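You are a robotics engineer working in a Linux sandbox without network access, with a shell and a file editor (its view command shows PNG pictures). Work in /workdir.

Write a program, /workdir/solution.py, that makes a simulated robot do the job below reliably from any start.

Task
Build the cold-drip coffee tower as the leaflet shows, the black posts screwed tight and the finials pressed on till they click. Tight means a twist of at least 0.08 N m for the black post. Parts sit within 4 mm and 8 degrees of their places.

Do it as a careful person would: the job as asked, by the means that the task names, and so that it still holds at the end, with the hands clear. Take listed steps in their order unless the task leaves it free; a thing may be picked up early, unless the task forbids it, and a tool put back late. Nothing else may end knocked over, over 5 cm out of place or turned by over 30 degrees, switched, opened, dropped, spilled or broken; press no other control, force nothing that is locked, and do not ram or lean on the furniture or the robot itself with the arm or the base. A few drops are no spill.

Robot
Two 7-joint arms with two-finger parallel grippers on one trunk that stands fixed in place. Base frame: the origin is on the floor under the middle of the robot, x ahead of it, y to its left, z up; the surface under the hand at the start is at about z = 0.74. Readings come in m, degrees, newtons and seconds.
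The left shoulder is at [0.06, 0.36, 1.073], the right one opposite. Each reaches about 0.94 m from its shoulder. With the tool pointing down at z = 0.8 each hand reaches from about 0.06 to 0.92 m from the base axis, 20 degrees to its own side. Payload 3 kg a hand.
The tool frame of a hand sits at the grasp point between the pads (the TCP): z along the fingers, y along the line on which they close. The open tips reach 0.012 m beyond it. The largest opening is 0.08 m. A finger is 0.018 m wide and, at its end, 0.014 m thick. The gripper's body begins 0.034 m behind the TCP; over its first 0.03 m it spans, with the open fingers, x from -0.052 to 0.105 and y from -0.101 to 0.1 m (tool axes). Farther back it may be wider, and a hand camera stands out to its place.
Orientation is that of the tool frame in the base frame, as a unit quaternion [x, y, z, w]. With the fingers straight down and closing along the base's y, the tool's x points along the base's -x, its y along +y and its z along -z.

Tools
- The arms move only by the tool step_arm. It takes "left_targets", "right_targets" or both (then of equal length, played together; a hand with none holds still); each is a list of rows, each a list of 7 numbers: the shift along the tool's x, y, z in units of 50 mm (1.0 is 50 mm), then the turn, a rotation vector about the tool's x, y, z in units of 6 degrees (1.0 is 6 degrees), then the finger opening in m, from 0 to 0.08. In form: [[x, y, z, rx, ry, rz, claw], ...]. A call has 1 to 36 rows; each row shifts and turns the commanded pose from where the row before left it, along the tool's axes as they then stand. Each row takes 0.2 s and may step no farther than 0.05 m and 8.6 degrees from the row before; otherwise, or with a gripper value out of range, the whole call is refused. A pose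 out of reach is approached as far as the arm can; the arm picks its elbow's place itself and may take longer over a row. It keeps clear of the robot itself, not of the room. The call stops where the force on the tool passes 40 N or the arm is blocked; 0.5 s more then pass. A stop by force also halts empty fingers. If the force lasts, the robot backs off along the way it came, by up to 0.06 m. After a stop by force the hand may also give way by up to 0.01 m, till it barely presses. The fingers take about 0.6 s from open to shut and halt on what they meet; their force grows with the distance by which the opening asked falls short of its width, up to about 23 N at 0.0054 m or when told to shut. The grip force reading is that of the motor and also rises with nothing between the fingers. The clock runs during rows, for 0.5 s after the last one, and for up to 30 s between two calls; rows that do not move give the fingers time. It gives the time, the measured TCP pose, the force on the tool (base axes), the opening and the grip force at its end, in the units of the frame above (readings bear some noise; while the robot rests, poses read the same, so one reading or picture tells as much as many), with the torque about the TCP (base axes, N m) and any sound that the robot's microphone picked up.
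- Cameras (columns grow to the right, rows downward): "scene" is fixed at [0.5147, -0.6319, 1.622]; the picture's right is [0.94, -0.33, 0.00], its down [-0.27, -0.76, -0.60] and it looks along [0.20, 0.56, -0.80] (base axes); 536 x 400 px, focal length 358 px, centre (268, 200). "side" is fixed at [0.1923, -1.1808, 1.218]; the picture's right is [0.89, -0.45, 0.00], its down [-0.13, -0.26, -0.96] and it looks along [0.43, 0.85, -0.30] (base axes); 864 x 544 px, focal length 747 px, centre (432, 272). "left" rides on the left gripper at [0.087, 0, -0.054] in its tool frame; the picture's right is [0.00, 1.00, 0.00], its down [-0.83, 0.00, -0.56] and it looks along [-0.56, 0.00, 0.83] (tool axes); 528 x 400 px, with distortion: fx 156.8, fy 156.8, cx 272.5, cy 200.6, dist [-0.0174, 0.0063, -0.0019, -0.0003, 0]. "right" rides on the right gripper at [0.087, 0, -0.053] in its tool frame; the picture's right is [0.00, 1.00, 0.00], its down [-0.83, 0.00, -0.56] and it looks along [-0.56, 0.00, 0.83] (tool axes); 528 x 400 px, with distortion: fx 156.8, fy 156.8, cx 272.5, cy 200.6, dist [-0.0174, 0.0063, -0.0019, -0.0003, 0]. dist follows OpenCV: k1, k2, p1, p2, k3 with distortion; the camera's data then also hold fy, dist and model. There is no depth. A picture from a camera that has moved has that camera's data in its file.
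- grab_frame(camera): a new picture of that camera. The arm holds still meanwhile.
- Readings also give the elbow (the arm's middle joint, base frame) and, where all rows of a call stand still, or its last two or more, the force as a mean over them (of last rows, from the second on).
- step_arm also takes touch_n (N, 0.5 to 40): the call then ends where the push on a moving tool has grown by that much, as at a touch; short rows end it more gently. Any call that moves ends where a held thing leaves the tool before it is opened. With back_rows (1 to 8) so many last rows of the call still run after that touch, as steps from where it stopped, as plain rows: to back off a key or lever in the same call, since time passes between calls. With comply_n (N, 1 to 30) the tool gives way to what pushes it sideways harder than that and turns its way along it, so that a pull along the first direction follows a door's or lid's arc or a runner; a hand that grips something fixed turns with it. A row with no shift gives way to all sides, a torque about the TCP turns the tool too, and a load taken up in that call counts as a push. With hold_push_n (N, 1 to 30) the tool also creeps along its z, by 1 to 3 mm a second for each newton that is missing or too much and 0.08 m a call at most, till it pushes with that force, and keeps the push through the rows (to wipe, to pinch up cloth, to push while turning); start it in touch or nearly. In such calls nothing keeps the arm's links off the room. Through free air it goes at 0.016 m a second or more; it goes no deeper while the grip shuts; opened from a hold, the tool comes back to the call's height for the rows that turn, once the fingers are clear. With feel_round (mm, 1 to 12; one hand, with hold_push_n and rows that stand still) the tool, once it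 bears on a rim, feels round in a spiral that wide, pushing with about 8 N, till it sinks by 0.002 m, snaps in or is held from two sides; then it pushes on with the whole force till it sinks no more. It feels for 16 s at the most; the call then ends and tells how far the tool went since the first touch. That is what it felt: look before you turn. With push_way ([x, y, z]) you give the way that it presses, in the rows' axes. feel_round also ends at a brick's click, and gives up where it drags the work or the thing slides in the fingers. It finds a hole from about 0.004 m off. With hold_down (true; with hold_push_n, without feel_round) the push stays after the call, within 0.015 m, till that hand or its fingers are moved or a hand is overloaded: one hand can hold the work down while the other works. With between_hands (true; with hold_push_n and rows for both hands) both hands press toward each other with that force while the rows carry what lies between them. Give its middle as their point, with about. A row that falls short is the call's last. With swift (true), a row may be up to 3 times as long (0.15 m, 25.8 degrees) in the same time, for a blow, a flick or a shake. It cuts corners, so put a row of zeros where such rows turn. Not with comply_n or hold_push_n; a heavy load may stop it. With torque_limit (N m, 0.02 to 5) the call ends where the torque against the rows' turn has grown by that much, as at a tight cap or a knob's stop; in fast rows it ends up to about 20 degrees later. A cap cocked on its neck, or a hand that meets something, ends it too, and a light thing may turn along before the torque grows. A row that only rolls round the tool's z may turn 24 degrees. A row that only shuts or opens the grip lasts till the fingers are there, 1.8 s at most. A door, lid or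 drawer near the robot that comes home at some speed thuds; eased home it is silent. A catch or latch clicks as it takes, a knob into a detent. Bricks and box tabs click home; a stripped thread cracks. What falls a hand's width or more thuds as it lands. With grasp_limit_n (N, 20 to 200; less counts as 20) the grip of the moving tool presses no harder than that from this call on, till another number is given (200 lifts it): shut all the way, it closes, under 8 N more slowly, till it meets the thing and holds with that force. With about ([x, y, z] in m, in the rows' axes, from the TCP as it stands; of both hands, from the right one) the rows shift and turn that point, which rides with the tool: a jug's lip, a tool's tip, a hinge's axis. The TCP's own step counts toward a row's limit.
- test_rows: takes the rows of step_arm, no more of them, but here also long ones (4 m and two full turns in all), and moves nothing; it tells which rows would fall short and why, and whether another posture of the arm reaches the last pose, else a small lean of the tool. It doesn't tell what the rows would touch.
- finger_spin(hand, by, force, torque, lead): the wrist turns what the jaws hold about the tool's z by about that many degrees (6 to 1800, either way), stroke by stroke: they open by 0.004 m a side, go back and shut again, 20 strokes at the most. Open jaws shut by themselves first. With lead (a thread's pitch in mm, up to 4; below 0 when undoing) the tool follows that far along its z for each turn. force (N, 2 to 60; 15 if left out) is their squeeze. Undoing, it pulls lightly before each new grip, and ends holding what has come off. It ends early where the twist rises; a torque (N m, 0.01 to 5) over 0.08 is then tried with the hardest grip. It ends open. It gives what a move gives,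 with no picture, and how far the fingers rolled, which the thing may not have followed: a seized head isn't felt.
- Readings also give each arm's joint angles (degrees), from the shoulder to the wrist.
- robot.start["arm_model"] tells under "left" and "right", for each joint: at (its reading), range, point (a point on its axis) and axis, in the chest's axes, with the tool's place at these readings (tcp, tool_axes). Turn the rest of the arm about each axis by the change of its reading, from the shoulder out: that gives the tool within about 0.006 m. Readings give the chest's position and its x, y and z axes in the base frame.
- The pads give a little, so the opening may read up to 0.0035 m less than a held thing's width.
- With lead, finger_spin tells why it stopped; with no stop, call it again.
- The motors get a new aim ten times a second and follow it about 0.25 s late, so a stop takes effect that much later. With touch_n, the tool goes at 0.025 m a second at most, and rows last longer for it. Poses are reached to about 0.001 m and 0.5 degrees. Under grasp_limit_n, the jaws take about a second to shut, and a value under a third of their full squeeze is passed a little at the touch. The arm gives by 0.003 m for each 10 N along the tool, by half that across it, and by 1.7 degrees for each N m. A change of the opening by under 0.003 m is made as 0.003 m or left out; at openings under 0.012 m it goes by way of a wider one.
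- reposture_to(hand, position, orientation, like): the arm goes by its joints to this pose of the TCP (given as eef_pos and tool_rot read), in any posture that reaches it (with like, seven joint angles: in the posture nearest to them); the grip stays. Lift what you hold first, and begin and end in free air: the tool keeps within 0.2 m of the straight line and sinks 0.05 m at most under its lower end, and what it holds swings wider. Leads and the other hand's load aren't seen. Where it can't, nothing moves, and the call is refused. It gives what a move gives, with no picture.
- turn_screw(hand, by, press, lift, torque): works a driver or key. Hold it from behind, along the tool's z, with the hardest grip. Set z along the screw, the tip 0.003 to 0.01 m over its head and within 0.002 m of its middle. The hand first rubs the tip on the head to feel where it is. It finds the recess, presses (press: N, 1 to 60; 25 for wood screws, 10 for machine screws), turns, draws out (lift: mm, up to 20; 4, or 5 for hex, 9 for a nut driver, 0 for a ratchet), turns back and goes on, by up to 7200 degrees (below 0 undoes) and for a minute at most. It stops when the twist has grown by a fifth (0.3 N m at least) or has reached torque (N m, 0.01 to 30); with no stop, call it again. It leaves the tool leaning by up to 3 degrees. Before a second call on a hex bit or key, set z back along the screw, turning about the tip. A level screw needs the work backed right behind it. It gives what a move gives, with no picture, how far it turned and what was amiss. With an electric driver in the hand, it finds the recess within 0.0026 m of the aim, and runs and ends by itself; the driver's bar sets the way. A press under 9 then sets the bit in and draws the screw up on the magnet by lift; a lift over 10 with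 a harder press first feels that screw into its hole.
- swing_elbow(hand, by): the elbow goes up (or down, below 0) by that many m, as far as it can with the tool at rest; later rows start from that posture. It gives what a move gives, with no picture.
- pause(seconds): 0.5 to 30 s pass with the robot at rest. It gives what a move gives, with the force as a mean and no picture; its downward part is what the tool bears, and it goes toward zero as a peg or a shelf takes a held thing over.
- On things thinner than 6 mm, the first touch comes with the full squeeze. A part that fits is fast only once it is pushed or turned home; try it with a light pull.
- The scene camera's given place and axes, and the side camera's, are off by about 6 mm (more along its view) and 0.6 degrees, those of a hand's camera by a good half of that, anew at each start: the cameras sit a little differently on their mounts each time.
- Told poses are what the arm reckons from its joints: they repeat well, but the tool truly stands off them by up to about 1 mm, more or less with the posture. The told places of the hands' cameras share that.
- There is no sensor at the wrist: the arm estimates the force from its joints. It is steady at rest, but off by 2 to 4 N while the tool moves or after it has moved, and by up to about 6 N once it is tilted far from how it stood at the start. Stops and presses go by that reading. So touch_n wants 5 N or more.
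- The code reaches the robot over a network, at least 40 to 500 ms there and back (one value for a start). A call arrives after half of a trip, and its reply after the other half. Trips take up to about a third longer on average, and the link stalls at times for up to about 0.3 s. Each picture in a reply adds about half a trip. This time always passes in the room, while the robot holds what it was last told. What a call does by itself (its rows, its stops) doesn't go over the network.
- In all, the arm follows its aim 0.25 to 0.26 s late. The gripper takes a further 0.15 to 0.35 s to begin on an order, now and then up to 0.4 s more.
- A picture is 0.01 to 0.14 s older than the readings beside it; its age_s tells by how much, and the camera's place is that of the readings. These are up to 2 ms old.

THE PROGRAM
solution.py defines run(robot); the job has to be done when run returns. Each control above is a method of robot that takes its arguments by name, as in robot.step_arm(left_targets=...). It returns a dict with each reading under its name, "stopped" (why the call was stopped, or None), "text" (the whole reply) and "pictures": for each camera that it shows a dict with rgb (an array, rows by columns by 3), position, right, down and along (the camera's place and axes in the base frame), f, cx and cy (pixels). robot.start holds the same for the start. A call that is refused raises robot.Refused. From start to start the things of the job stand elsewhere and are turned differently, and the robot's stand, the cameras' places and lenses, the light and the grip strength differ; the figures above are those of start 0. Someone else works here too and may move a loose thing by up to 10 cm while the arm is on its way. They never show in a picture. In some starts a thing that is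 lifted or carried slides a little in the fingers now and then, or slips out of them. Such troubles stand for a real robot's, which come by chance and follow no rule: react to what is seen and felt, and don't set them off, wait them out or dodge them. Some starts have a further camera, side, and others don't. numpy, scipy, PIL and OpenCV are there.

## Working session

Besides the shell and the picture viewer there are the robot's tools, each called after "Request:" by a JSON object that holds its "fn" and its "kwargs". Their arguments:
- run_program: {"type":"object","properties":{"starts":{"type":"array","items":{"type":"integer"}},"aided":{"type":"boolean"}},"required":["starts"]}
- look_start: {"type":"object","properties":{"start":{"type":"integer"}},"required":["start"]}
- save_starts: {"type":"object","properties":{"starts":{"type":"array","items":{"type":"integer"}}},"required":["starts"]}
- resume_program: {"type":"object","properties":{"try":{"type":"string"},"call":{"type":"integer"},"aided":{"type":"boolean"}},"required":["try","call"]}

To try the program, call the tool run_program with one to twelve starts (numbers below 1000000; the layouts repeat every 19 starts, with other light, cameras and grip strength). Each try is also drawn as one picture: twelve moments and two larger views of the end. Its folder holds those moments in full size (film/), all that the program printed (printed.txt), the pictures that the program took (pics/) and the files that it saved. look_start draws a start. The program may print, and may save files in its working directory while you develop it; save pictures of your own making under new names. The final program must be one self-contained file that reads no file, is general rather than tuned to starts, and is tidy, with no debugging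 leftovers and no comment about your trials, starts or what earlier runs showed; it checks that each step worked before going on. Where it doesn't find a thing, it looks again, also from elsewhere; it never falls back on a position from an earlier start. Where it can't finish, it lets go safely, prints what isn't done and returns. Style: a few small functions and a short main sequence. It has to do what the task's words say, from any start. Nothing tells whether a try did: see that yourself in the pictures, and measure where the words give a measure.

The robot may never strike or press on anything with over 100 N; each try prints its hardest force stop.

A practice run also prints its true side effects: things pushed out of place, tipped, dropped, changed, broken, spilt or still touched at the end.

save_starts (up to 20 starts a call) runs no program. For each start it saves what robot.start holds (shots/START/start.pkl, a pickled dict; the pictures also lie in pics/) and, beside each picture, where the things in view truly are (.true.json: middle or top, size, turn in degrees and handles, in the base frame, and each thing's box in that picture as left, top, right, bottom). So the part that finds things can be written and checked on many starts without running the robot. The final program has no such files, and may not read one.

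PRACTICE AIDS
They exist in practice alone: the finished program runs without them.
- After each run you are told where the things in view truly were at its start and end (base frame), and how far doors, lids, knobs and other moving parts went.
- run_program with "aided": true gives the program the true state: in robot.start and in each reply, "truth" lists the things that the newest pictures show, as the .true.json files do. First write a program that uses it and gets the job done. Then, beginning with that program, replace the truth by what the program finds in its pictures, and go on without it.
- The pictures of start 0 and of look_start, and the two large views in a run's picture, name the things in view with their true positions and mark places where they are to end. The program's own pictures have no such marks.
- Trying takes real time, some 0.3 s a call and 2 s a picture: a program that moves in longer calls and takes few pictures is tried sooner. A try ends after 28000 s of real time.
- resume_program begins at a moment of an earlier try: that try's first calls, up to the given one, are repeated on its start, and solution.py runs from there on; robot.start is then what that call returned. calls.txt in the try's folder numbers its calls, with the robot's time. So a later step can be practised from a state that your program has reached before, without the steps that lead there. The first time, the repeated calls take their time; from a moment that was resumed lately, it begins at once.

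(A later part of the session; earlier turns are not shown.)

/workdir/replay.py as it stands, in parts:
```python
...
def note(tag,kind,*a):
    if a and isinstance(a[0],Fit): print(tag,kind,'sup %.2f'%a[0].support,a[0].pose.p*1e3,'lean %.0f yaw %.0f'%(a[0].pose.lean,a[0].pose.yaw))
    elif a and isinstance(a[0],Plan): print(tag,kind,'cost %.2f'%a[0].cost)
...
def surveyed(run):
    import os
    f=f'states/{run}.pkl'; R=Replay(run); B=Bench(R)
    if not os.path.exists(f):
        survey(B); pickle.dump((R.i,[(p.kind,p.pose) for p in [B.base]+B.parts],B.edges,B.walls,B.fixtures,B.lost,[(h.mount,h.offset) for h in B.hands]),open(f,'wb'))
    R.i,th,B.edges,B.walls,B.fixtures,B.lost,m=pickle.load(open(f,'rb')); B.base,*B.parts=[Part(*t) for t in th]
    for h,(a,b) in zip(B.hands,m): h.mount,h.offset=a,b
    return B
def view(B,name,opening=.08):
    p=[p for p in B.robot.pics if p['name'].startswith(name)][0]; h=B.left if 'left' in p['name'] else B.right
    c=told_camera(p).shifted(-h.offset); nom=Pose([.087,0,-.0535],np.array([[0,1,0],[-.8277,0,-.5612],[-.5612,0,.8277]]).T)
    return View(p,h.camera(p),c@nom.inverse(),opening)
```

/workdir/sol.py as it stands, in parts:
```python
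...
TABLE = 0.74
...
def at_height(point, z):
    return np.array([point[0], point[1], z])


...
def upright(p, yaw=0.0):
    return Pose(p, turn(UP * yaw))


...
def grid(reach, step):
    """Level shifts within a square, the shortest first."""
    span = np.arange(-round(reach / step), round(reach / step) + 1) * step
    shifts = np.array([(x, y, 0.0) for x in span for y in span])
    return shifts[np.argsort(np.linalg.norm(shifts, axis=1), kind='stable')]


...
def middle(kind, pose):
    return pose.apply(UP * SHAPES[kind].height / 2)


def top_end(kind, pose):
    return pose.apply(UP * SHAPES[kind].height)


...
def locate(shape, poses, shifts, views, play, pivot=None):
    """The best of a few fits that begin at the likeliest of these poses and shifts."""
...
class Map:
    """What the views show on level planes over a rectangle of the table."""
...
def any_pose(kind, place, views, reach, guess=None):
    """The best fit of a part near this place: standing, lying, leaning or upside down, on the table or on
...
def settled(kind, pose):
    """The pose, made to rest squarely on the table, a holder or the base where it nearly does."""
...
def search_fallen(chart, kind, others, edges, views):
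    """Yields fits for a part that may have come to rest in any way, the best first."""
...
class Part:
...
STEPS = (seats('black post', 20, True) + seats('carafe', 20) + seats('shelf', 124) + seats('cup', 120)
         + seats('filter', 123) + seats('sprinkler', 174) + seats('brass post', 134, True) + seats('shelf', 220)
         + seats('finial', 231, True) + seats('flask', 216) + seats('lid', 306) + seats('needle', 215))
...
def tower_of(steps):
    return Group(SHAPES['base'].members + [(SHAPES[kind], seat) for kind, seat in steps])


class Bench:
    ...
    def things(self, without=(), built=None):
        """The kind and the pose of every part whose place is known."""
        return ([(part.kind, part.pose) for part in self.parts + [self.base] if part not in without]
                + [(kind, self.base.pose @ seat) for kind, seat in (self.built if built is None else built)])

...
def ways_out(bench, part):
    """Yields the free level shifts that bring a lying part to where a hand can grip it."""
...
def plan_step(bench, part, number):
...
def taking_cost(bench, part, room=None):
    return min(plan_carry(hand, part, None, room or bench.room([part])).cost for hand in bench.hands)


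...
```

```bash
cd /workdir && cat > t83.py <<'E'
from replay import *
import sys
def scene(run,base,names,close):
    B=surveyed(run); B.parts=[]; B.built=list(STEPS[:17]); B.base.pose=upright([*base[:2],TABLE],base[2]+90); B.lost=[]
    V=[view(B,n) for n in names]; C=[view(B,n) for n in close]
    r=locate(tower_of(B.built),[B.base.pose],grid(.006,.002),V,[.003,.003,0,0,0,3]); B.base.pose=r.pose
    return B,V,C
CASES={'13':('026_start700013',(.601,-.105,4),['392','394','396'],['398','400']),'24':('026_start700024',(.672,-.03,-87),['494','496','498'],['500','502'])}
if __name__=='__main__':
  for c in sys.argv[1:]:
    B,V,C=scene(*CASES[c]); kind='needle'
    centre=at_height(V[1].tool.p,TABLE); chart=Map(V,centre-.22,centre+.22)
    for g in itertools.islice(search_fallen(chart,kind,B.things(),B.edges,V),1):
        r=any_pose(kind,middle(kind,g.pose),C,.024,g.pose); note('guess',kind,g); note('found',kind,r); print(middle(kind,r.pose)*1e3,top_end(kind,r.pose)*1e3)
        p=Part(kind,settled(kind,r.pose)); B.parts.append(p); pickle.dump((B.base.pose,p.pose),open(f'states/needle{c}.pkl','wb'))
        print('plan',plan_step(B,p,17).cost,'taking',taking_cost(B,p),'ways',list(ways_out(B,p)),B.walls,B.base.pose.yaw)
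E
OMP_NUM_THREADS=1 python t83.py 13 24; tail -22 runs/026_start700013/calls.txt | tr '\n' ';'
```

```text
calib base sup 0.83 [ 602.9 -108.1  740. ] lean 0 yaw 93
calib shelf sup 0.83 [534.1  81.5 740. ] lean 0 yaw 5
guess needle sup 0.44 [ 551.  -117.8  740.1] lean 0 yaw 0
found needle sup 0.69 [ 544.9 -142.   752.1] lean 0 yaw 0
[ 544.7 -142.1  813.6] [ 544.5 -142.1  875.1]
plan 360.99324950895675 taking 178.33428284345837 ways [array([-0.1, -0. ,  0. ]), array([ 0. , -0.1,  0. ])] (np.float32(0.842), np.float64(0.46199578202076114)) 93.94596120708161
calib base sup 0.89 [689.6 -51.1 740. ] lean 0 yaw 0
calib shelf sup 0.81 [489.2 153.4 740. ] lean 0 yaw 12
guess needle sup 0.55 [ 703.4 -157.9  740.9] lean 85 yaw 57
found needle sup 0.61 [ 707.2 -161.1  739.5] lean 80 yaw 59
[ 738.6 -109.3  749.8] [770.1 -57.4 760.1]
plan inf taking 689.4223604376305 ways [] (np.float32(0.838), np.float64(0.5227428068675288)) 2.749155161206204
341 980.2 s grab_frame;342 983.8 s step_arm;343 984.2 s grab_frame;344 985.9 s step_arm;345 987.9 s step_arm;346 989.3 s step_arm;347 992.1 s step_arm;348 995.2 s step_arm;349 996.2 s step_arm;350 997.9 s step_arm;351 999.1 s step_arm;352 1001.8 s step_arm;353 1002.1 s grab_frame;354 1006.0 s step_arm;355 1006.3 s grab_frame;356 1009.1 s step_arm;357 1009.4 s grab_frame;358 1018.8 s step_arm;359 1019.1 s grab_frame;360 1021.5 s step_arm;361 1021.8 s grab_frame;362 1029.8 s step_arm;
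```

```bash
cd /workdir; wc -l src/*.py; cat /tmp/t82a.log | tail; ps aux | grep python | head
```

```text
   106 src/a_head.py
   232 src/b_shapes.py
   198 src/c_vision.py
   241 src/d_search.py
   191 src/e_hand.py
   227 src/f_plan.py
   822 src/g_job.py
    37 src/xexp1.py
    45 src/xexp2.py
    18 src/xexp3.py
    28 src/xexp4.py
    32 src/xexp5.py
    17 src/xexp6.py
    70 src/zdev.py
  2264 total
agent    24960  0.0  0.0   4320  2640 ?        S    12:33   0:00 grep python
```

```bash
cd /workdir; cat src/a_head.py src/b_shapes.py src/d_search.py
```

```text
"""Builds the cold-drip coffee tower with two arms and their hand cameras.

Parts are found by their outlines and colours, and measured by fitting their known shapes to the
edges in close pictures. Each part is looked at before it is gripped, in the hand, and in its place.
Lengths are in metres and angles in degrees, except for the shapes, which are drawn in millimetres.
"""
import contextlib
import copy
import itertools
import math
from collections import namedtuple
from dataclasses import dataclass
from functools import cached_property, reduce

import cv2
import numpy as np
from scipy import ndimage, signal
from scipy.spatial.transform import Rotation

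MM = 0.001
UP = np.array([0.0, 0.0, 1.0])
TABLE = 0.74


# ---------------------------------------------------------------- geometry

def turn(vector):
    """The rotation matrix of a rotation vector given in degrees."""
    return Rotation.from_rotvec(np.radians(vector)).as_matrix()


def turn_of(matrix):
    return np.degrees(Rotation.from_matrix(matrix).as_rotvec())


def unit(vector):
    return vector / np.linalg.norm(vector)


def heading(angle):
    return np.array([math.cos(math.radians(angle)), math.sin(math.radians(angle)), 0.0])


def bearing(vector):
    return math.degrees(math.atan2(vector[1], vector[0]))


def wrap(angle, period=360.0):
    return (angle + period / 2) % period - period / 2


def gap(a, b):
    """The horizontal distance of two points."""
    return math.hypot(a[0] - b[0], a[1] - b[1])


def at_height(point, z):
    return np.array([point[0], point[1], z])


class Pose:
    """A place p and a rotation R; a @ b is b, given in a's axes, as seen from outside."""

    def __init__(self, p, R=None):
        self.p = np.array(p, float)
        self.R = np.eye(3) if R is None else np.array(R, float)

    def __matmul__(self, other):
        return Pose(self.p + self.R @ other.p, self.R @ other.R)

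    def inverse(self):
        return Pose(-self.R.T @ self.p, self.R.T)

    def apply(self, points):
        return np.asarray(points) @ self.R.T + self.p

    def shifted(self, by):
        return Pose(self.p + by, self.R)

    def nudged(self, change):
        """Shifted by change[:3] and turned by change[3:], both in its own axes."""
        return self @ Pose(change[:3], turn(change[3:]))

    @property
    def yaw(self):
        return wrap(bearing(self.R[:, 1]) - 90)

    @property
    def lean(self):
        return math.degrees(math.acos(np.clip(self.R[2, 2], -1, 1)))


def upright(p, yaw=0.0):
    return Pose(p, turn(UP * yaw))


def leaning(p, yaw, lean):
    """A pose whose z axis leans along yaw."""
    return Pose(p, turn(UP * yaw) @ turn([0, lean, 0]))


def grid(reach, step):
    """Level shifts within a square, the shortest first."""
    span = np.arange(-round(reach / step), round(reach / step) + 1) * step
    shifts = np.array([(x, y, 0.0) for x in span for y in span])
    return shifts[np.argsort(np.linalg.norm(shifts, axis=1), kind='stable')]


# ---------------------------------------------------------------- shapes
# A shape yields the points of its outline and their tangents as seen from an eye, in its own axes:
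# the origin is in the middle of its underside, and z points up.

POST_CIRCLE = 0.064
CORNERS = (0, 120, 240)
Outline = namedtuple('Outline', 'points tangents dark_line')


def joined(outlines):
    return Outline(*(np.concatenate(column) for column in zip(*outlines)))


def circle(radius, z, dark_line=False):
    angle = np.linspace(0, 2 * np.pi, int(np.clip(radius * 2600, 20, 120)), endpoint=False)
    c, s = np.cos(angle), np.sin(angle)
    return Outline(np.c_[radius * c, radius * s, 0 * c + z], np.c_[-s, c, 0 * c],
                   np.full(len(c), dark_line))


def line(start, end, dark_line):
    points = np.linspace(start, end, round(math.dist(start, end) / 12)) * MM
    return Outline(points, np.gradient(points, axis=0) / (12 * MM), np.full(len(points), dark_line))


def chosen(outline, keep):
    return Outline(*(column[keep] for column in outline))


class Turned:
    """A solid of revolution: its profile (radius, height) from the bottom up, and its visible rings."""

    def __init__(self, profile, rings=(), glass=False):
        self.profile = np.array(profile, float) * MM
        self.rings = np.array(rings, float).reshape(-1, 2) * MM
        self.glass = glass
        self.radius, self.height = self.profile.max(0)

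    def outline(self, eye):
        rings = [circle(r, z, self.glass) for r, z in self.rings]
        if self.glass:
            return joined(rings)
        whole = joined(rings + self.silhouette(eye))
        return chosen(whole, ~self.hides(whole.points, eye))

    def silhouette(self, eye):
        corners = np.vstack([[0, self.profile[0, 1]], self.profile, [0, self.height]])
        sides = np.diff(corners, axis=0)
        normals = sides[:, ::-1] * [1, -1] / np.linalg.norm(sides, axis=1, keepdims=True)
        pieces = []
        for (r, z), below, above in zip(self.profile, normals, normals[1:]):
            if below[0] * above[1] > below[1] * above[0]:
                rim = circle(r, z)
                sight = np.c_[rim.points[:, :2] @ eye[:2] / r - r, eye[2] - rim.points[:, 2]]
                pieces.append(chosen(rim, (sight @ below) * (sight @ above) < 0))
        for start, side, (out, up) in zip(corners, sides, normals):
            count = int(np.linalg.norm(side) / 0.002)
            cosine = (start[0] - up * (eye[2] - start[1]) / out) / math.hypot(*eye[:2]) if out > 0.1 else 9
            if count and abs(cosine) < 1:
                run = start + np.outer((np.arange(count) + 0.5) / count, side)
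                for sign in (-1, 1):
                    way = heading(bearing(eye) + sign * math.degrees(math.acos(cosine)))
                    pieces.append(Outline(np.outer(run[:, 0], way) + np.outer(run[:, 1], UP),
                                          np.tile(side[0] * way + side[1] * UP, (count, 1)),
                                          np.zeros(count, bool)))
        return pieces

    def hides(self, points, eye):
        """Which of the points the solid covers."""
        hidden = np.zeros(len(points), bool)
        ray = eye - points
        nearest = -np.sum(points[:, :2] * ray[:, :2], 1) / (np.sum(ray[:, :2] ** 2, 1) + 1e-12)
        rise = np.where(np.abs(ray[:, 2]) < 1e-9, 1e-9, ray[:, 2])
        for (r0, z0), (r1, z1) in zip(self.profile, self.profile[1:]):
            if z1 - z0 > MM:
                ends = (np.array([[z0 + 0.0003], [z1 - 0.0003]]) - points[:, 2]) / rise
                first, last = np.maximum(ends.min(0), 0), np.minimum(ends.max(0), 1)
                spot = points + np.clip(nearest, first, last)[:, None] * ray
                hidden |= (first < last) & (np.hypot(spot[:, 0], spot[:, 1]) < min(r0, r1) - 0.0003)
        return hidden

    def hulls(self):
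        """Point sets whose convex hulls cover the solid."""
        rims = [circle(r, z).points for r, z in self.profile]
        return [np.vstack(pair) for pair in zip(rims, rims[1:])]


class Shelf:
    """A ring with three arms, each with a hole at its end."""
    glass = False
    radius, height, hub, bore, arm, eyelet = 0.0768, 0.010, 0.040, 0.0248, 0.0126, 0.005

    def __init__(self):
        ring = circle(self.hub, 0)
        angles = np.degrees(np.arctan2(ring.points[:, 1], ring.points[:, 0]))
        edges = [chosen(ring, np.abs(wrap(angles, 120)) > 33)]
        end = circle(self.arm, 0)
        arm = [chosen(end, end.points[:, 0] > 0)]
        for sign in (-1, 1):
            run = np.arange(-0.016, 0, 0.002)
            arm.append(Outline(np.c_[run, 0 * run + sign * self.arm, 0 * run],
                               np.tile([-sign, 0.0, 0.0], (len(run), 1)), np.zeros(len(run), bool)))
        holes = [circle(self.bore, self.height)]
        for corner in CORNERS:
            place = upright(POST_CIRCLE * heading(corner), corner)
            edges.append(moved(joined(arm), place))
            holes.append(moved(circle(self.eyelet, self.height), place))
        self.edge, self.holes = joined(edges), joined(holes)

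    def outline(self, eye):
        outward = np.cross(self.edge.tangents, UP)
        far = np.sum(outward * (eye - self.edge.points), 1) < 0
        points = self.edge.points + np.outer(far, UP) * self.height
        return joined([self.edge._replace(points=points), self.holes])

    def hides(self, points, eye):
        share = (self.height / 2 - points[:, 2]) / (eye[2] - points[:, 2])
        spot = points + share[:, None] * (eye - points)
        radius = np.hypot(spot[:, 0], spot[:, 1])
        aside = radius * np.abs(np.sin(np.radians(wrap(np.degrees(np.arctan2(spot[:, 1], spot[:, 0])), 120))))
        solid = (radius < self.hub + 0.004) | (aside < self.arm + 0.003) & (radius < self.radius + 0.003)
        return (share > 0) & solid

    def hulls(self):
        feet = [circle(self.hub, 0).points]
        for corner in CORNERS:
            end = circle(self.arm, 0).points
            feet.append(np.vstack([end, end + POST_CIRCLE * heading(corner)]))
        return [np.vstack([foot, foot + UP * self.height]) for foot in feet]


class Leaflet:
    """The edges, ruled lines and round picture of the sheet that leans back behind the parts."""
    height, depth, width = 0.257, 0.148, 0.42

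    def outline(self, _):
        rules = [line((5, y, 0), (187, y, 0), False) for y in (-210, 210)]
        rules += [line((x, y, 0), (187, y, 0), True) for x, y in ((100, -120), (12, -39), (100, 41), (12, 121))]
        rules += [line((x, -200, 0), (x, 200, 0), x > 5) for x in (5, 100, 187)]
        return moved(joined(rules + [moved(circle(0.034, 0), Pose([0.05, -0.119, 0]))]), leaning([0, 0, 0], 0, -60))


class Group:
    """Shapes at fixed poses to each other, and others that only cover them."""
    glass = False

    def __init__(self, members, covers=()):
        self.members, self.covers = members, list(covers)
        self.height = max(pose.p[2] + shape.height for shape, pose in members)

    def outline(self, eye):
        outlines = [moved(shape.outline(pose.inverse().apply(eye)), pose) for shape, pose in self.members]
        whole = joined(outlines)
        owner = np.repeat(np.arange(len(outlines)), [len(outline.points) for outline in outlines])
        seen = np.ones(len(owner), bool)
        for number, (shape, pose) in enumerate(self.members + self.covers):
            if not shape.glass:
                back = pose.inverse()
                seen &= (owner == number) | ~shape.hides(back.apply(whole.points), back.apply(eye))
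        return chosen(whole, seen)


def moved(outline, pose):
    return Outline(pose.apply(outline.points), outline.tangents @ pose.R.T, outline.dark_line)


def on_corners(shape, z):
    return [(shape, Pose(POST_CIRCLE * heading(corner) + UP * z)) for corner in CORNERS]


DISC = Turned([(83.7, 0), (83.7, 17), (80.7, 20)])
STUD = Turned([(2.7, 0), (2.7, 11), (1.8, 12)])
STUDS = Group(on_corners(STUD, DISC.height))
SHAPES = {
    'base': Group([(DISC, Pose([0, 0, 0]))] + STUDS.members),
    'shelf': Shelf(),
    'black post': Turned([(7.9, 0), (7.9, 104), (4.1, 104), (4.1, 126.7), (2.8, 128)]),
    'brass post': Turned([(7.9, 0), (7.9, 86), (4, 86), (4, 104.8), (2.8, 106)]),
    'finial': Turned([(9.7, 0), (9.7, 15.3), (4.6, 20.5)], rings=[(4.9, 0)]),
    'filter': Turned([(20, 0), (20, 6), (2.4, 6), (2.4, 37.5), (6, 37.5), (6, 47.5), (4.5, 49)]),
    'sprinkler': Turned([(24, 0), (24, 5), (28.6, 5), (28.6, 15)], rings=[(23.8, 15)]),
    'lid': Turned([(21, 0), (21, 5), (28, 5), (28, 15), (27, 16)], rings=[(4.5, 15)]),
    'needle': Turned([(1, 0), (3.8, 12), (3.8, 107), (9, 107), (9, 121), (7, 123)]),
    'carafe': Turned([(38, 0), (38, 54), (24, 70), (24, 88)], rings=[(22.8, 88.7), (37.2, 53.7)], glass=True),
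    'cup': Turned([(24.2, 0), (24.2, 14), (29, 14), (29, 60)], rings=[(27.8, 60.6)], glass=True),
    'flask': Turned([(24.2, 0), (24.2, 14), (36, 14), (36, 71), (26, 80), (26, 96)],
                    rings=[(24.8, 96.7), (35, 71.2)], glass=True),
}
FALLEN = dict(SHAPES, **{kind: Turned(shape.profile / MM, shape.profile[[0, -1]] / MM)
                         for kind, shape in SHAPES.items() if shape.glass})
LYING = {'black post': 90, 'brass post': 90, 'finial': 90, 'carafe': 90, 'cup': 90, 'flask': 90,
         'sprinkler': 90, 'lid': 90, 'filter': 108, 'needle': 86}
# What can stand upside down, and from what lean it goes on onto its side or its foot.
UPENDED = {'cup': 115, 'finial': 110, 'sprinkler': 97, 'lid': 97}
THREEFOLD = ('base', 'shelf')


def standing(pose):
    return pose.lean < 35


def upended(pose):
    return pose.lean > 150


def shape_of(kind, pose):
    """Standing glass shows by its rims, and fallen glass by its walls."""
    return (SHAPES if standing(pose) else FALLEN)[kind]


def middle(kind, pose):
    return pose.apply(UP * SHAPES[kind].height / 2)


def top_end(kind, pose):
    return pose.apply(UP * SHAPES[kind].height)


def hulls_of(kind, pose):
    return [pose.apply(hull) for hull in (DISC if kind == 'base' else SHAPES[kind]).hulls()]


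def underside(kind, pose):
    return np.vstack(hulls_of(kind, pose))[:, 2].min()


def resting(kind, place, yaw, lean):
    """The pose in which a part touches the level of this place, with its middle over it."""
    pose = leaning([0, 0, 0], yaw, lean)
    return pose.shifted(place - at_height(middle(kind, pose), underside(kind, pose)))


# ---------------------------------------------------------------- searching

CELL = 0.002
RACK = 0.012
LEVELS = TABLE + np.array([0, RACK, DISC.height])
COUNTS = {'base': 1, 'shelf': 2, 'brass post': 3, 'black post': 3, 'needle': 1, 'lid': 1, 'finial': 3,
          'flask': 1, 'carafe': 1, 'cup': 1, 'sprinkler': 1, 'filter': 1}
CORES = {'base': 0.084, 'shelf': 0.04, 'black post': 0.012, 'brass post': 0.012, 'needle': 0.02, 'lid': 0.028,
         'finial': 0.01, 'flask': 0.034, 'carafe': 0.036, 'cup': 0.027, 'sprinkler': 0.027, 'filter': 0.019}
RACKED = ('black post', 'brass post', 'needle')

# What gives a part away: (feature, height over the table, inner radius, outer radius, weight).
SIGNS = {
    'base': [('wood', 16, 0, 78, 0.8), ('rim', 16, 81, 86, 0.4)],
    'shelf': [('wood', 10, 28, 37, 0.9), ('wood', 10, 0, 14, -0.8), ('rim', 10, 23, 27, 0.3)],
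    'black post': [('black', z, 0, 4, 0.35) for z in (50, 88, 115)] + [('black', 88, 20, 24, -0.6)],
    'brass post': [('brass', z, 0, 4, 0.35) for z in (30, 60, 88)],
    'needle': [('brass', 127, 0, 6, 0.9), ('brass', 88, 0, 6, -0.3), ('wood', 10, 10, 16, 0.4)],
    'lid': [('wood', 16, 8, 24, 0.8), ('wood', 16, 38, 42, -1.0), ('rim', 16, 26, 30, 0.4)],
    'finial': [('brass', 10, 0, 6, 1.1), ('brass', 10, 20, 26, -1.0), ('wood', 10, 18, 26, -0.6)],
    'flask': [('rim', 97, 23, 27, 0.8), ('rim', 72, 33, 37, 0.6)],
    'carafe': [('rim', 88, 21, 25, 0.8), ('rim', 54, 35, 39, 0.6)],
    'cup': [('rim', 60, 26, 30, 1.0), ('rim', 10, 20, 25, 0.4)],
    'sprinkler': [('rim', 16, 22, 30, 1.4), ('wood', 16, 0, 24, -1.0)],
    'filter': [('rim', 5, 18, 22, 0.9), ('rim', 46, 4, 8, 0.7), ('wood', 5, 0, 18, -1.0)],
}
FALLEN_SIGNS = {
    'black post': [('black', 10, 0, 5, 0.6), ('black', 10, 0, 50, 3.0)],
    'brass post': [('brass', 10, 0, 5, 0.6), ('brass', 10, 0, 40, 3.0)],
    'needle': [('brass', 9, 0, 6, 1.0)],
    'finial': [('brass', 10, 0, 6, 1.0)],
}


def ramp(value, low, high):
    return np.clip((value - low) / (high - low), 0, 1)


def likeness(rgb, feature):
    """How much the pixels look like wood, brass, black plastic, bare table or, with its direction, a rim."""
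    red, green, blue = cv2.split(rgb)
    if feature == 'rim':
        light = np.log(cv2.GaussianBlur((red + green + blue) / 3, (0, 0), 0.7) + 0.1)
        slope = cv2.Sobel(light, -1, 0, 1, scale=1 / 8) + 1j * cv2.Sobel(light, -1, 1, 0, scale=1 / 8)
        return slope ** 2 / (np.abs(slope) ** 2 + 0.02 ** 2)
    if feature == 'black':
        return ramp(red, 0.3, 0.17)
    warmth, gold = (red - green) / (red + 0.05), (green - blue) / (red + 0.05)
    if feature == 'table':
        return ramp(red, 0.5, 0.7) * ramp(np.abs(warmth), 0.12, 0.07)
    brass = ramp(gold, 0.2, 0.34) * ramp(warmth, -0.02, 0.04)
    return brass if feature == 'brass' else ramp(warmth, 0.07, 0.14) * (1 - brass)


class Map:
    """What the views show on level planes over a rectangle of the table."""

    def __init__(self, views, low, high):
        self.views, self.layers = views, {}
        self.grid = np.stack(np.meshgrid(np.arange(low[0], high[0], CELL), np.arange(low[1], high[1], CELL),
                                         [0.0], indexing='ij'), -1)[:, :, 0].astype(np.float32)

    def layer(self, feature, height):
        """The mean of a feature over the views, of which the nearest count most."""
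        if (feature, height) not in self.layers:
            points, weights, total = self.grid[::4, ::4] + UP * (TABLE + height * MM), 1e-3, 0
            for view in self.views:
                nearness = (0.3 / np.linalg.norm(points - view.camera.p, axis=2)) ** 6
                fine = cv2.resize(np.dstack([view.project(points), nearness]).astype(np.float32), None, fx=4, fy=4)
                fine = np.roll(fine, (-1, -1), (0, 1))[:self.grid.shape[0], :self.grid.shape[1]]
                weight = view.sees(fine[..., :2]) * fine[..., 2]
                weights, total = weights + weight, total + weight * likeness(sample(view.rgb, fine[..., :2]), feature)
            self.layers[feature, height] = total / weights
        return self.layers[feature, height]

    def score(self, signs):
        total = 0
        for feature, height, inner, outer, weight in signs:
            span = np.arange(-math.ceil(outer * MM / CELL), math.ceil(outer * MM / CELL) + 1) * CELL / MM
            offsets = span[:, None] + 1j * span
            ring = (np.abs(offsets) >= inner) & (np.abs(offsets) <= outer)
            kernel = ring * (np.exp(-2j * np.angle(offsets)) if feature == 'rim' else 1) / ring.sum()
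            total = total + weight * signal.fftconvolve(self.layer(feature, height), kernel, 'same').real
        return total

    def lying_score(self, kind):
        """How well each place shows a lying part, by its colour or else by its outline."""
        if kind in FALLEN_SIGNS:
            return self.score(FALLEN_SIGNS[kind])
        spots, centre = self.grid[::2, ::2], self.grid.mean((0, 1))
        scores = [scan(FALLEN[kind], resting(kind, at_height(centre, TABLE), yaw, LYING[kind]), self.views,
                       spots.reshape(-1, 3) - centre) for yaw in range(0, 360, 10)]
        return cv2.resize(np.max(scores, 0).reshape(spots.shape[:2]), self.grid.shape[1::-1])

    def peaks(self, score, allowed, count, apart=0.01):
        """The places with the best scores, and these scores."""
        score = np.where(allowed, score, 0)
        tops = np.argwhere((score == ndimage.maximum_filter(score, 2 * round(apart / CELL) + 1)) & (score > 0.15))
        tops = sorted(map(tuple, tops), key=lambda top: -score[top])[:count]
        return [(self.grid[top].astype(float), float(score[top])) for top in tops]

    def table_edges(self):
        """The table's front edge and its right and left ends."""
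        labels, _ = ndimage.label(ndimage.binary_opening(self.layer('table', 0) > 0.4, iterations=4))
        top = labels == np.argmax(np.bincount(labels[labels > 0]))
        rows, columns = np.flatnonzero(top.sum(1) * CELL > 0.3), np.flatnonzero(top.sum(0) * CELL > 0.12)
        return self.grid[rows[0], 0, 0], self.grid[0, columns[0], 1], self.grid[0, columns[-1], 1]


def nearest_views(views, point, count):
    seeing = [view for view in views if view.sees(view.project(point))]
    return sorted(seeing, key=lambda view: np.linalg.norm(view.camera.p - point))[:count]


def measure(kind, place, views, reach=0.006):
    """Fits a part that stands near this place."""
    views = nearest_views(views, place, 4)
    yaws = {'base': range(0, 120, 5), 'shelf': range(0, 120, 6)}.get(kind, [0])
    play = [0.003, 0.003, 0, 0, 0, 3 * (kind in THREEFOLD)]
    if kind == 'base':
        place, reach = locate(DISC, [Pose(place)], grid(0.012, 0.002), views, play[:5] + [0]).pose.p, 0
        yaws = [max(yaws, key=lambda yaw: fit(STUDS, upright(place, yaw), views, np.zeros(6), [2]).support)]
    return locate(SHAPES[kind], [upright(place, yaw) for yaw in yaws], grid(reach, 0.002), views, play)


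def unclaimed(chart, kind, others, edges):
    """Where on the map a part could be, given the other parts (kind, pose) and the table's edges."""
    x, y = chart.grid[..., 0], chart.grid[..., 1]
    allowed = (x > edges[0] - 0.03) & (x < edges[0] + 0.52) & (y > edges[1] + 0.01)
    for other, pose in others:
        allowed &= np.hypot(x - pose.p[0], y - pose.p[1]) > CORES[other] + CORES[kind]
    return allowed


def search(chart, kind, count, others, edges):
    """The poses of up to count standing parts of a kind, the best first."""
    candidates, found = [], []
    for place, score in chart.peaks(chart.score(SIGNS[kind]), unclaimed(chart, kind, others, edges), count + 3):
        result = measure(kind, at_height(place, TABLE + RACK * (kind in RACKED)), chart.views, 0.01)
        if result.support > FAINTLY and score > 0.45:
            candidates.append((score + 2 * result.support, result.pose))
    for _, pose in sorted(candidates, key=lambda candidate: -candidate[0]):
        if all(gap(pose.p, other.p) > 2 * CORES[kind] for other in found):
            found.append(pose)
    return found[:count]


def search_leaflet(views, near):
    """The leaflet's pose, if it is to be seen."""
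    result = locate(Leaflet(), [upright(near, yaw) for yaw in range(-18, 19, 3)], grid(0.2, 0.004),
                    nearest_views(views, near + UP * 0.05, 5), [0.003, 0.003, 0, 0, 0, 2])
    note('leaflet', '', result.support, result.pose.p * 1e3, result.pose.yaw)
    return result.pose if result.support > FAINTLY else None


def doubtful(kind, pose):
    """Whether a pose is sunk into the table or, for the two discs, which look much the same from both sides,
    fits only at a height where nothing bears them."""
    if kind in ('sprinkler', 'lid') and not 8 < pose.lean < 172:
        return np.abs(LEVELS + SHAPES[kind].height / 2 - middle(kind, pose)[2]).min() > 0.0023
    return underside(kind, pose) < TABLE - 0.004


def any_pose(kind, place, views, reach, guess=None):
    """The best fit of a part near this place: standing, lying, leaning or upside down, on the table or on
    something low. With a guess at its pose, the search is finer."""
    place, sway = at_height(place, TABLE), 0.5 if SHAPES[kind].height > 0.05 else 3
    flat = grid(reach, max(0.0015, reach / 10))
    raised = np.vstack([flat + UP * z for z in LEVELS - TABLE])

    def best(poses, shifts, tilts):
        result = locate(shape_of(kind, poses[0]), poses, shifts, views, [0.002, 0.002, 0.002, *tilts, 3])
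        return result._replace(support=result.support * 0.7) if doubtful(kind, result.pose) else result
    yaws = range(0, 120, 6) if kind == 'shelf' else [0]
    results = [best([upright(place, yaw) for yaw in yaws], raised, (sway, sway))]
    if kind in LYING:
        slants = (-12, -6, 0, 6, 12) if guess and kind in RACKED else (0,)
        results.append(best([resting(kind, place, yaw, LYING[kind] + slant) for yaw in range(0, 360, 8)
                             for slant in slants], raised, (0, 4)))
    if kind in UPENDED:
        results.append(best([resting(kind, place, 0, 180)], raised, (sway, sway)))
    leaners = [best([guess], grid(0.003, 0.0015), (2, 2))] if guess else []
    if kind not in RACKED + THREEFOLD:
        leaners.append(best([resting(kind, place, yaw, lean) for yaw in range(0, 360, 20) for lean in (10, 18, 26)],
                            flat, (3, 3)))
    return reduce(likelier, leaners, best_fit(results))


def finial_look(pose, view):
    """How well the view shows brass where a finial would be, and darkness in its bore alone."""
    shape, (body, bore) = SHAPES['finial'], np.zeros((2, *view.free.shape), np.uint8)
    fill(body, view.project(pose.apply(np.vstack(shape.hulls()))), 1)
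    if pose.inverse().apply(view.camera.p)[2] < 0:
        fill(bore, view.project(pose.apply(circle(*shape.rings[0]).points)), 1)
    inside = ndimage.binary_erosion(body & view.free, iterations=2)
    if not inside.any():
        return 0
    green = view.picture['rgb'][inside][:, 1]
    brass = likeness(view.picture['rgb'][body > 0][None] / view.white, 'brass')
    return np.mean(brass) + 1.25 * np.mean((green < 0.5 * np.percentile(green, 70)) == bore[inside])


def finial_pose(rough, views):
    """A finial's outline is much the same on its foot, side, cone and top, so all are tried and colours count too."""
    level = min(LEVELS, key=lambda level: abs(level - underside('finial', rough.pose)))
    place = at_height(middle('finial', rough.pose), level)
    results = [locate(SHAPES['finial'], [resting('finial', place, yaw, lean)], grid(0.004, MM), views,
                      [0.002, 0.002, 0.001, 1, 3, 4])
               for lean in (0, 90, 135, 180) for yaw in range(0, 360, 15 if lean % 180 else 360)]
    return max([rough] + results,
               key=lambda result: result.support + np.mean([finial_look(result.pose, view) for view in views]))


def settled(kind, pose):
    """The pose, made to rest squarely on the table, a holder or the base where it nearly does."""
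    if pose.lean < 5 and kind != 'needle':
        pose = upright(pose.p, pose.yaw)
    low = underside(kind, pose)
    level = min(LEVELS, key=lambda level: abs(level - low))
    return pose.shifted(UP * (level - low)) if abs(level - low) < 0.003 or low < TABLE else pose


def is_new(kind, pose, others):
    """Whether this is not just one of the other parts (kind, pose)."""
    return all(np.linalg.norm(middle(*other) - middle(kind, pose)) > 0.014 for other in others)


def search_fallen(chart, kind, others, edges, views):
    """Yields fits for a part that may have come to rest in any way, the best first."""
    allowed = unclaimed(chart, 'finial', [other for other in others if other[0] == kind != 'shelf'], edges)
    allowed &= np.abs(chart.grid[..., 0] - edges[0] - 0.24) < 0.23
    scores = [chart.score(SIGNS[kind])] + ([chart.lying_score(kind)] if kind in LYING else [])
    places = [place for score in scores for place, _ in chart.peaks(score, allowed, 6, 0.02)]
    reach = 0.06 if kind == 'needle' else 0.03 if kind in RACKED else 0.015
    results = [any_pose(kind, place, nearest_views(views, place, 3), reach) for place in places]
    for result in sorted(results, key=lambda result: -result.support):
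        if result.support > FAINTLY and is_new(kind, result.pose, others):
            others = others + [(kind, result.pose)]
            yield result
```

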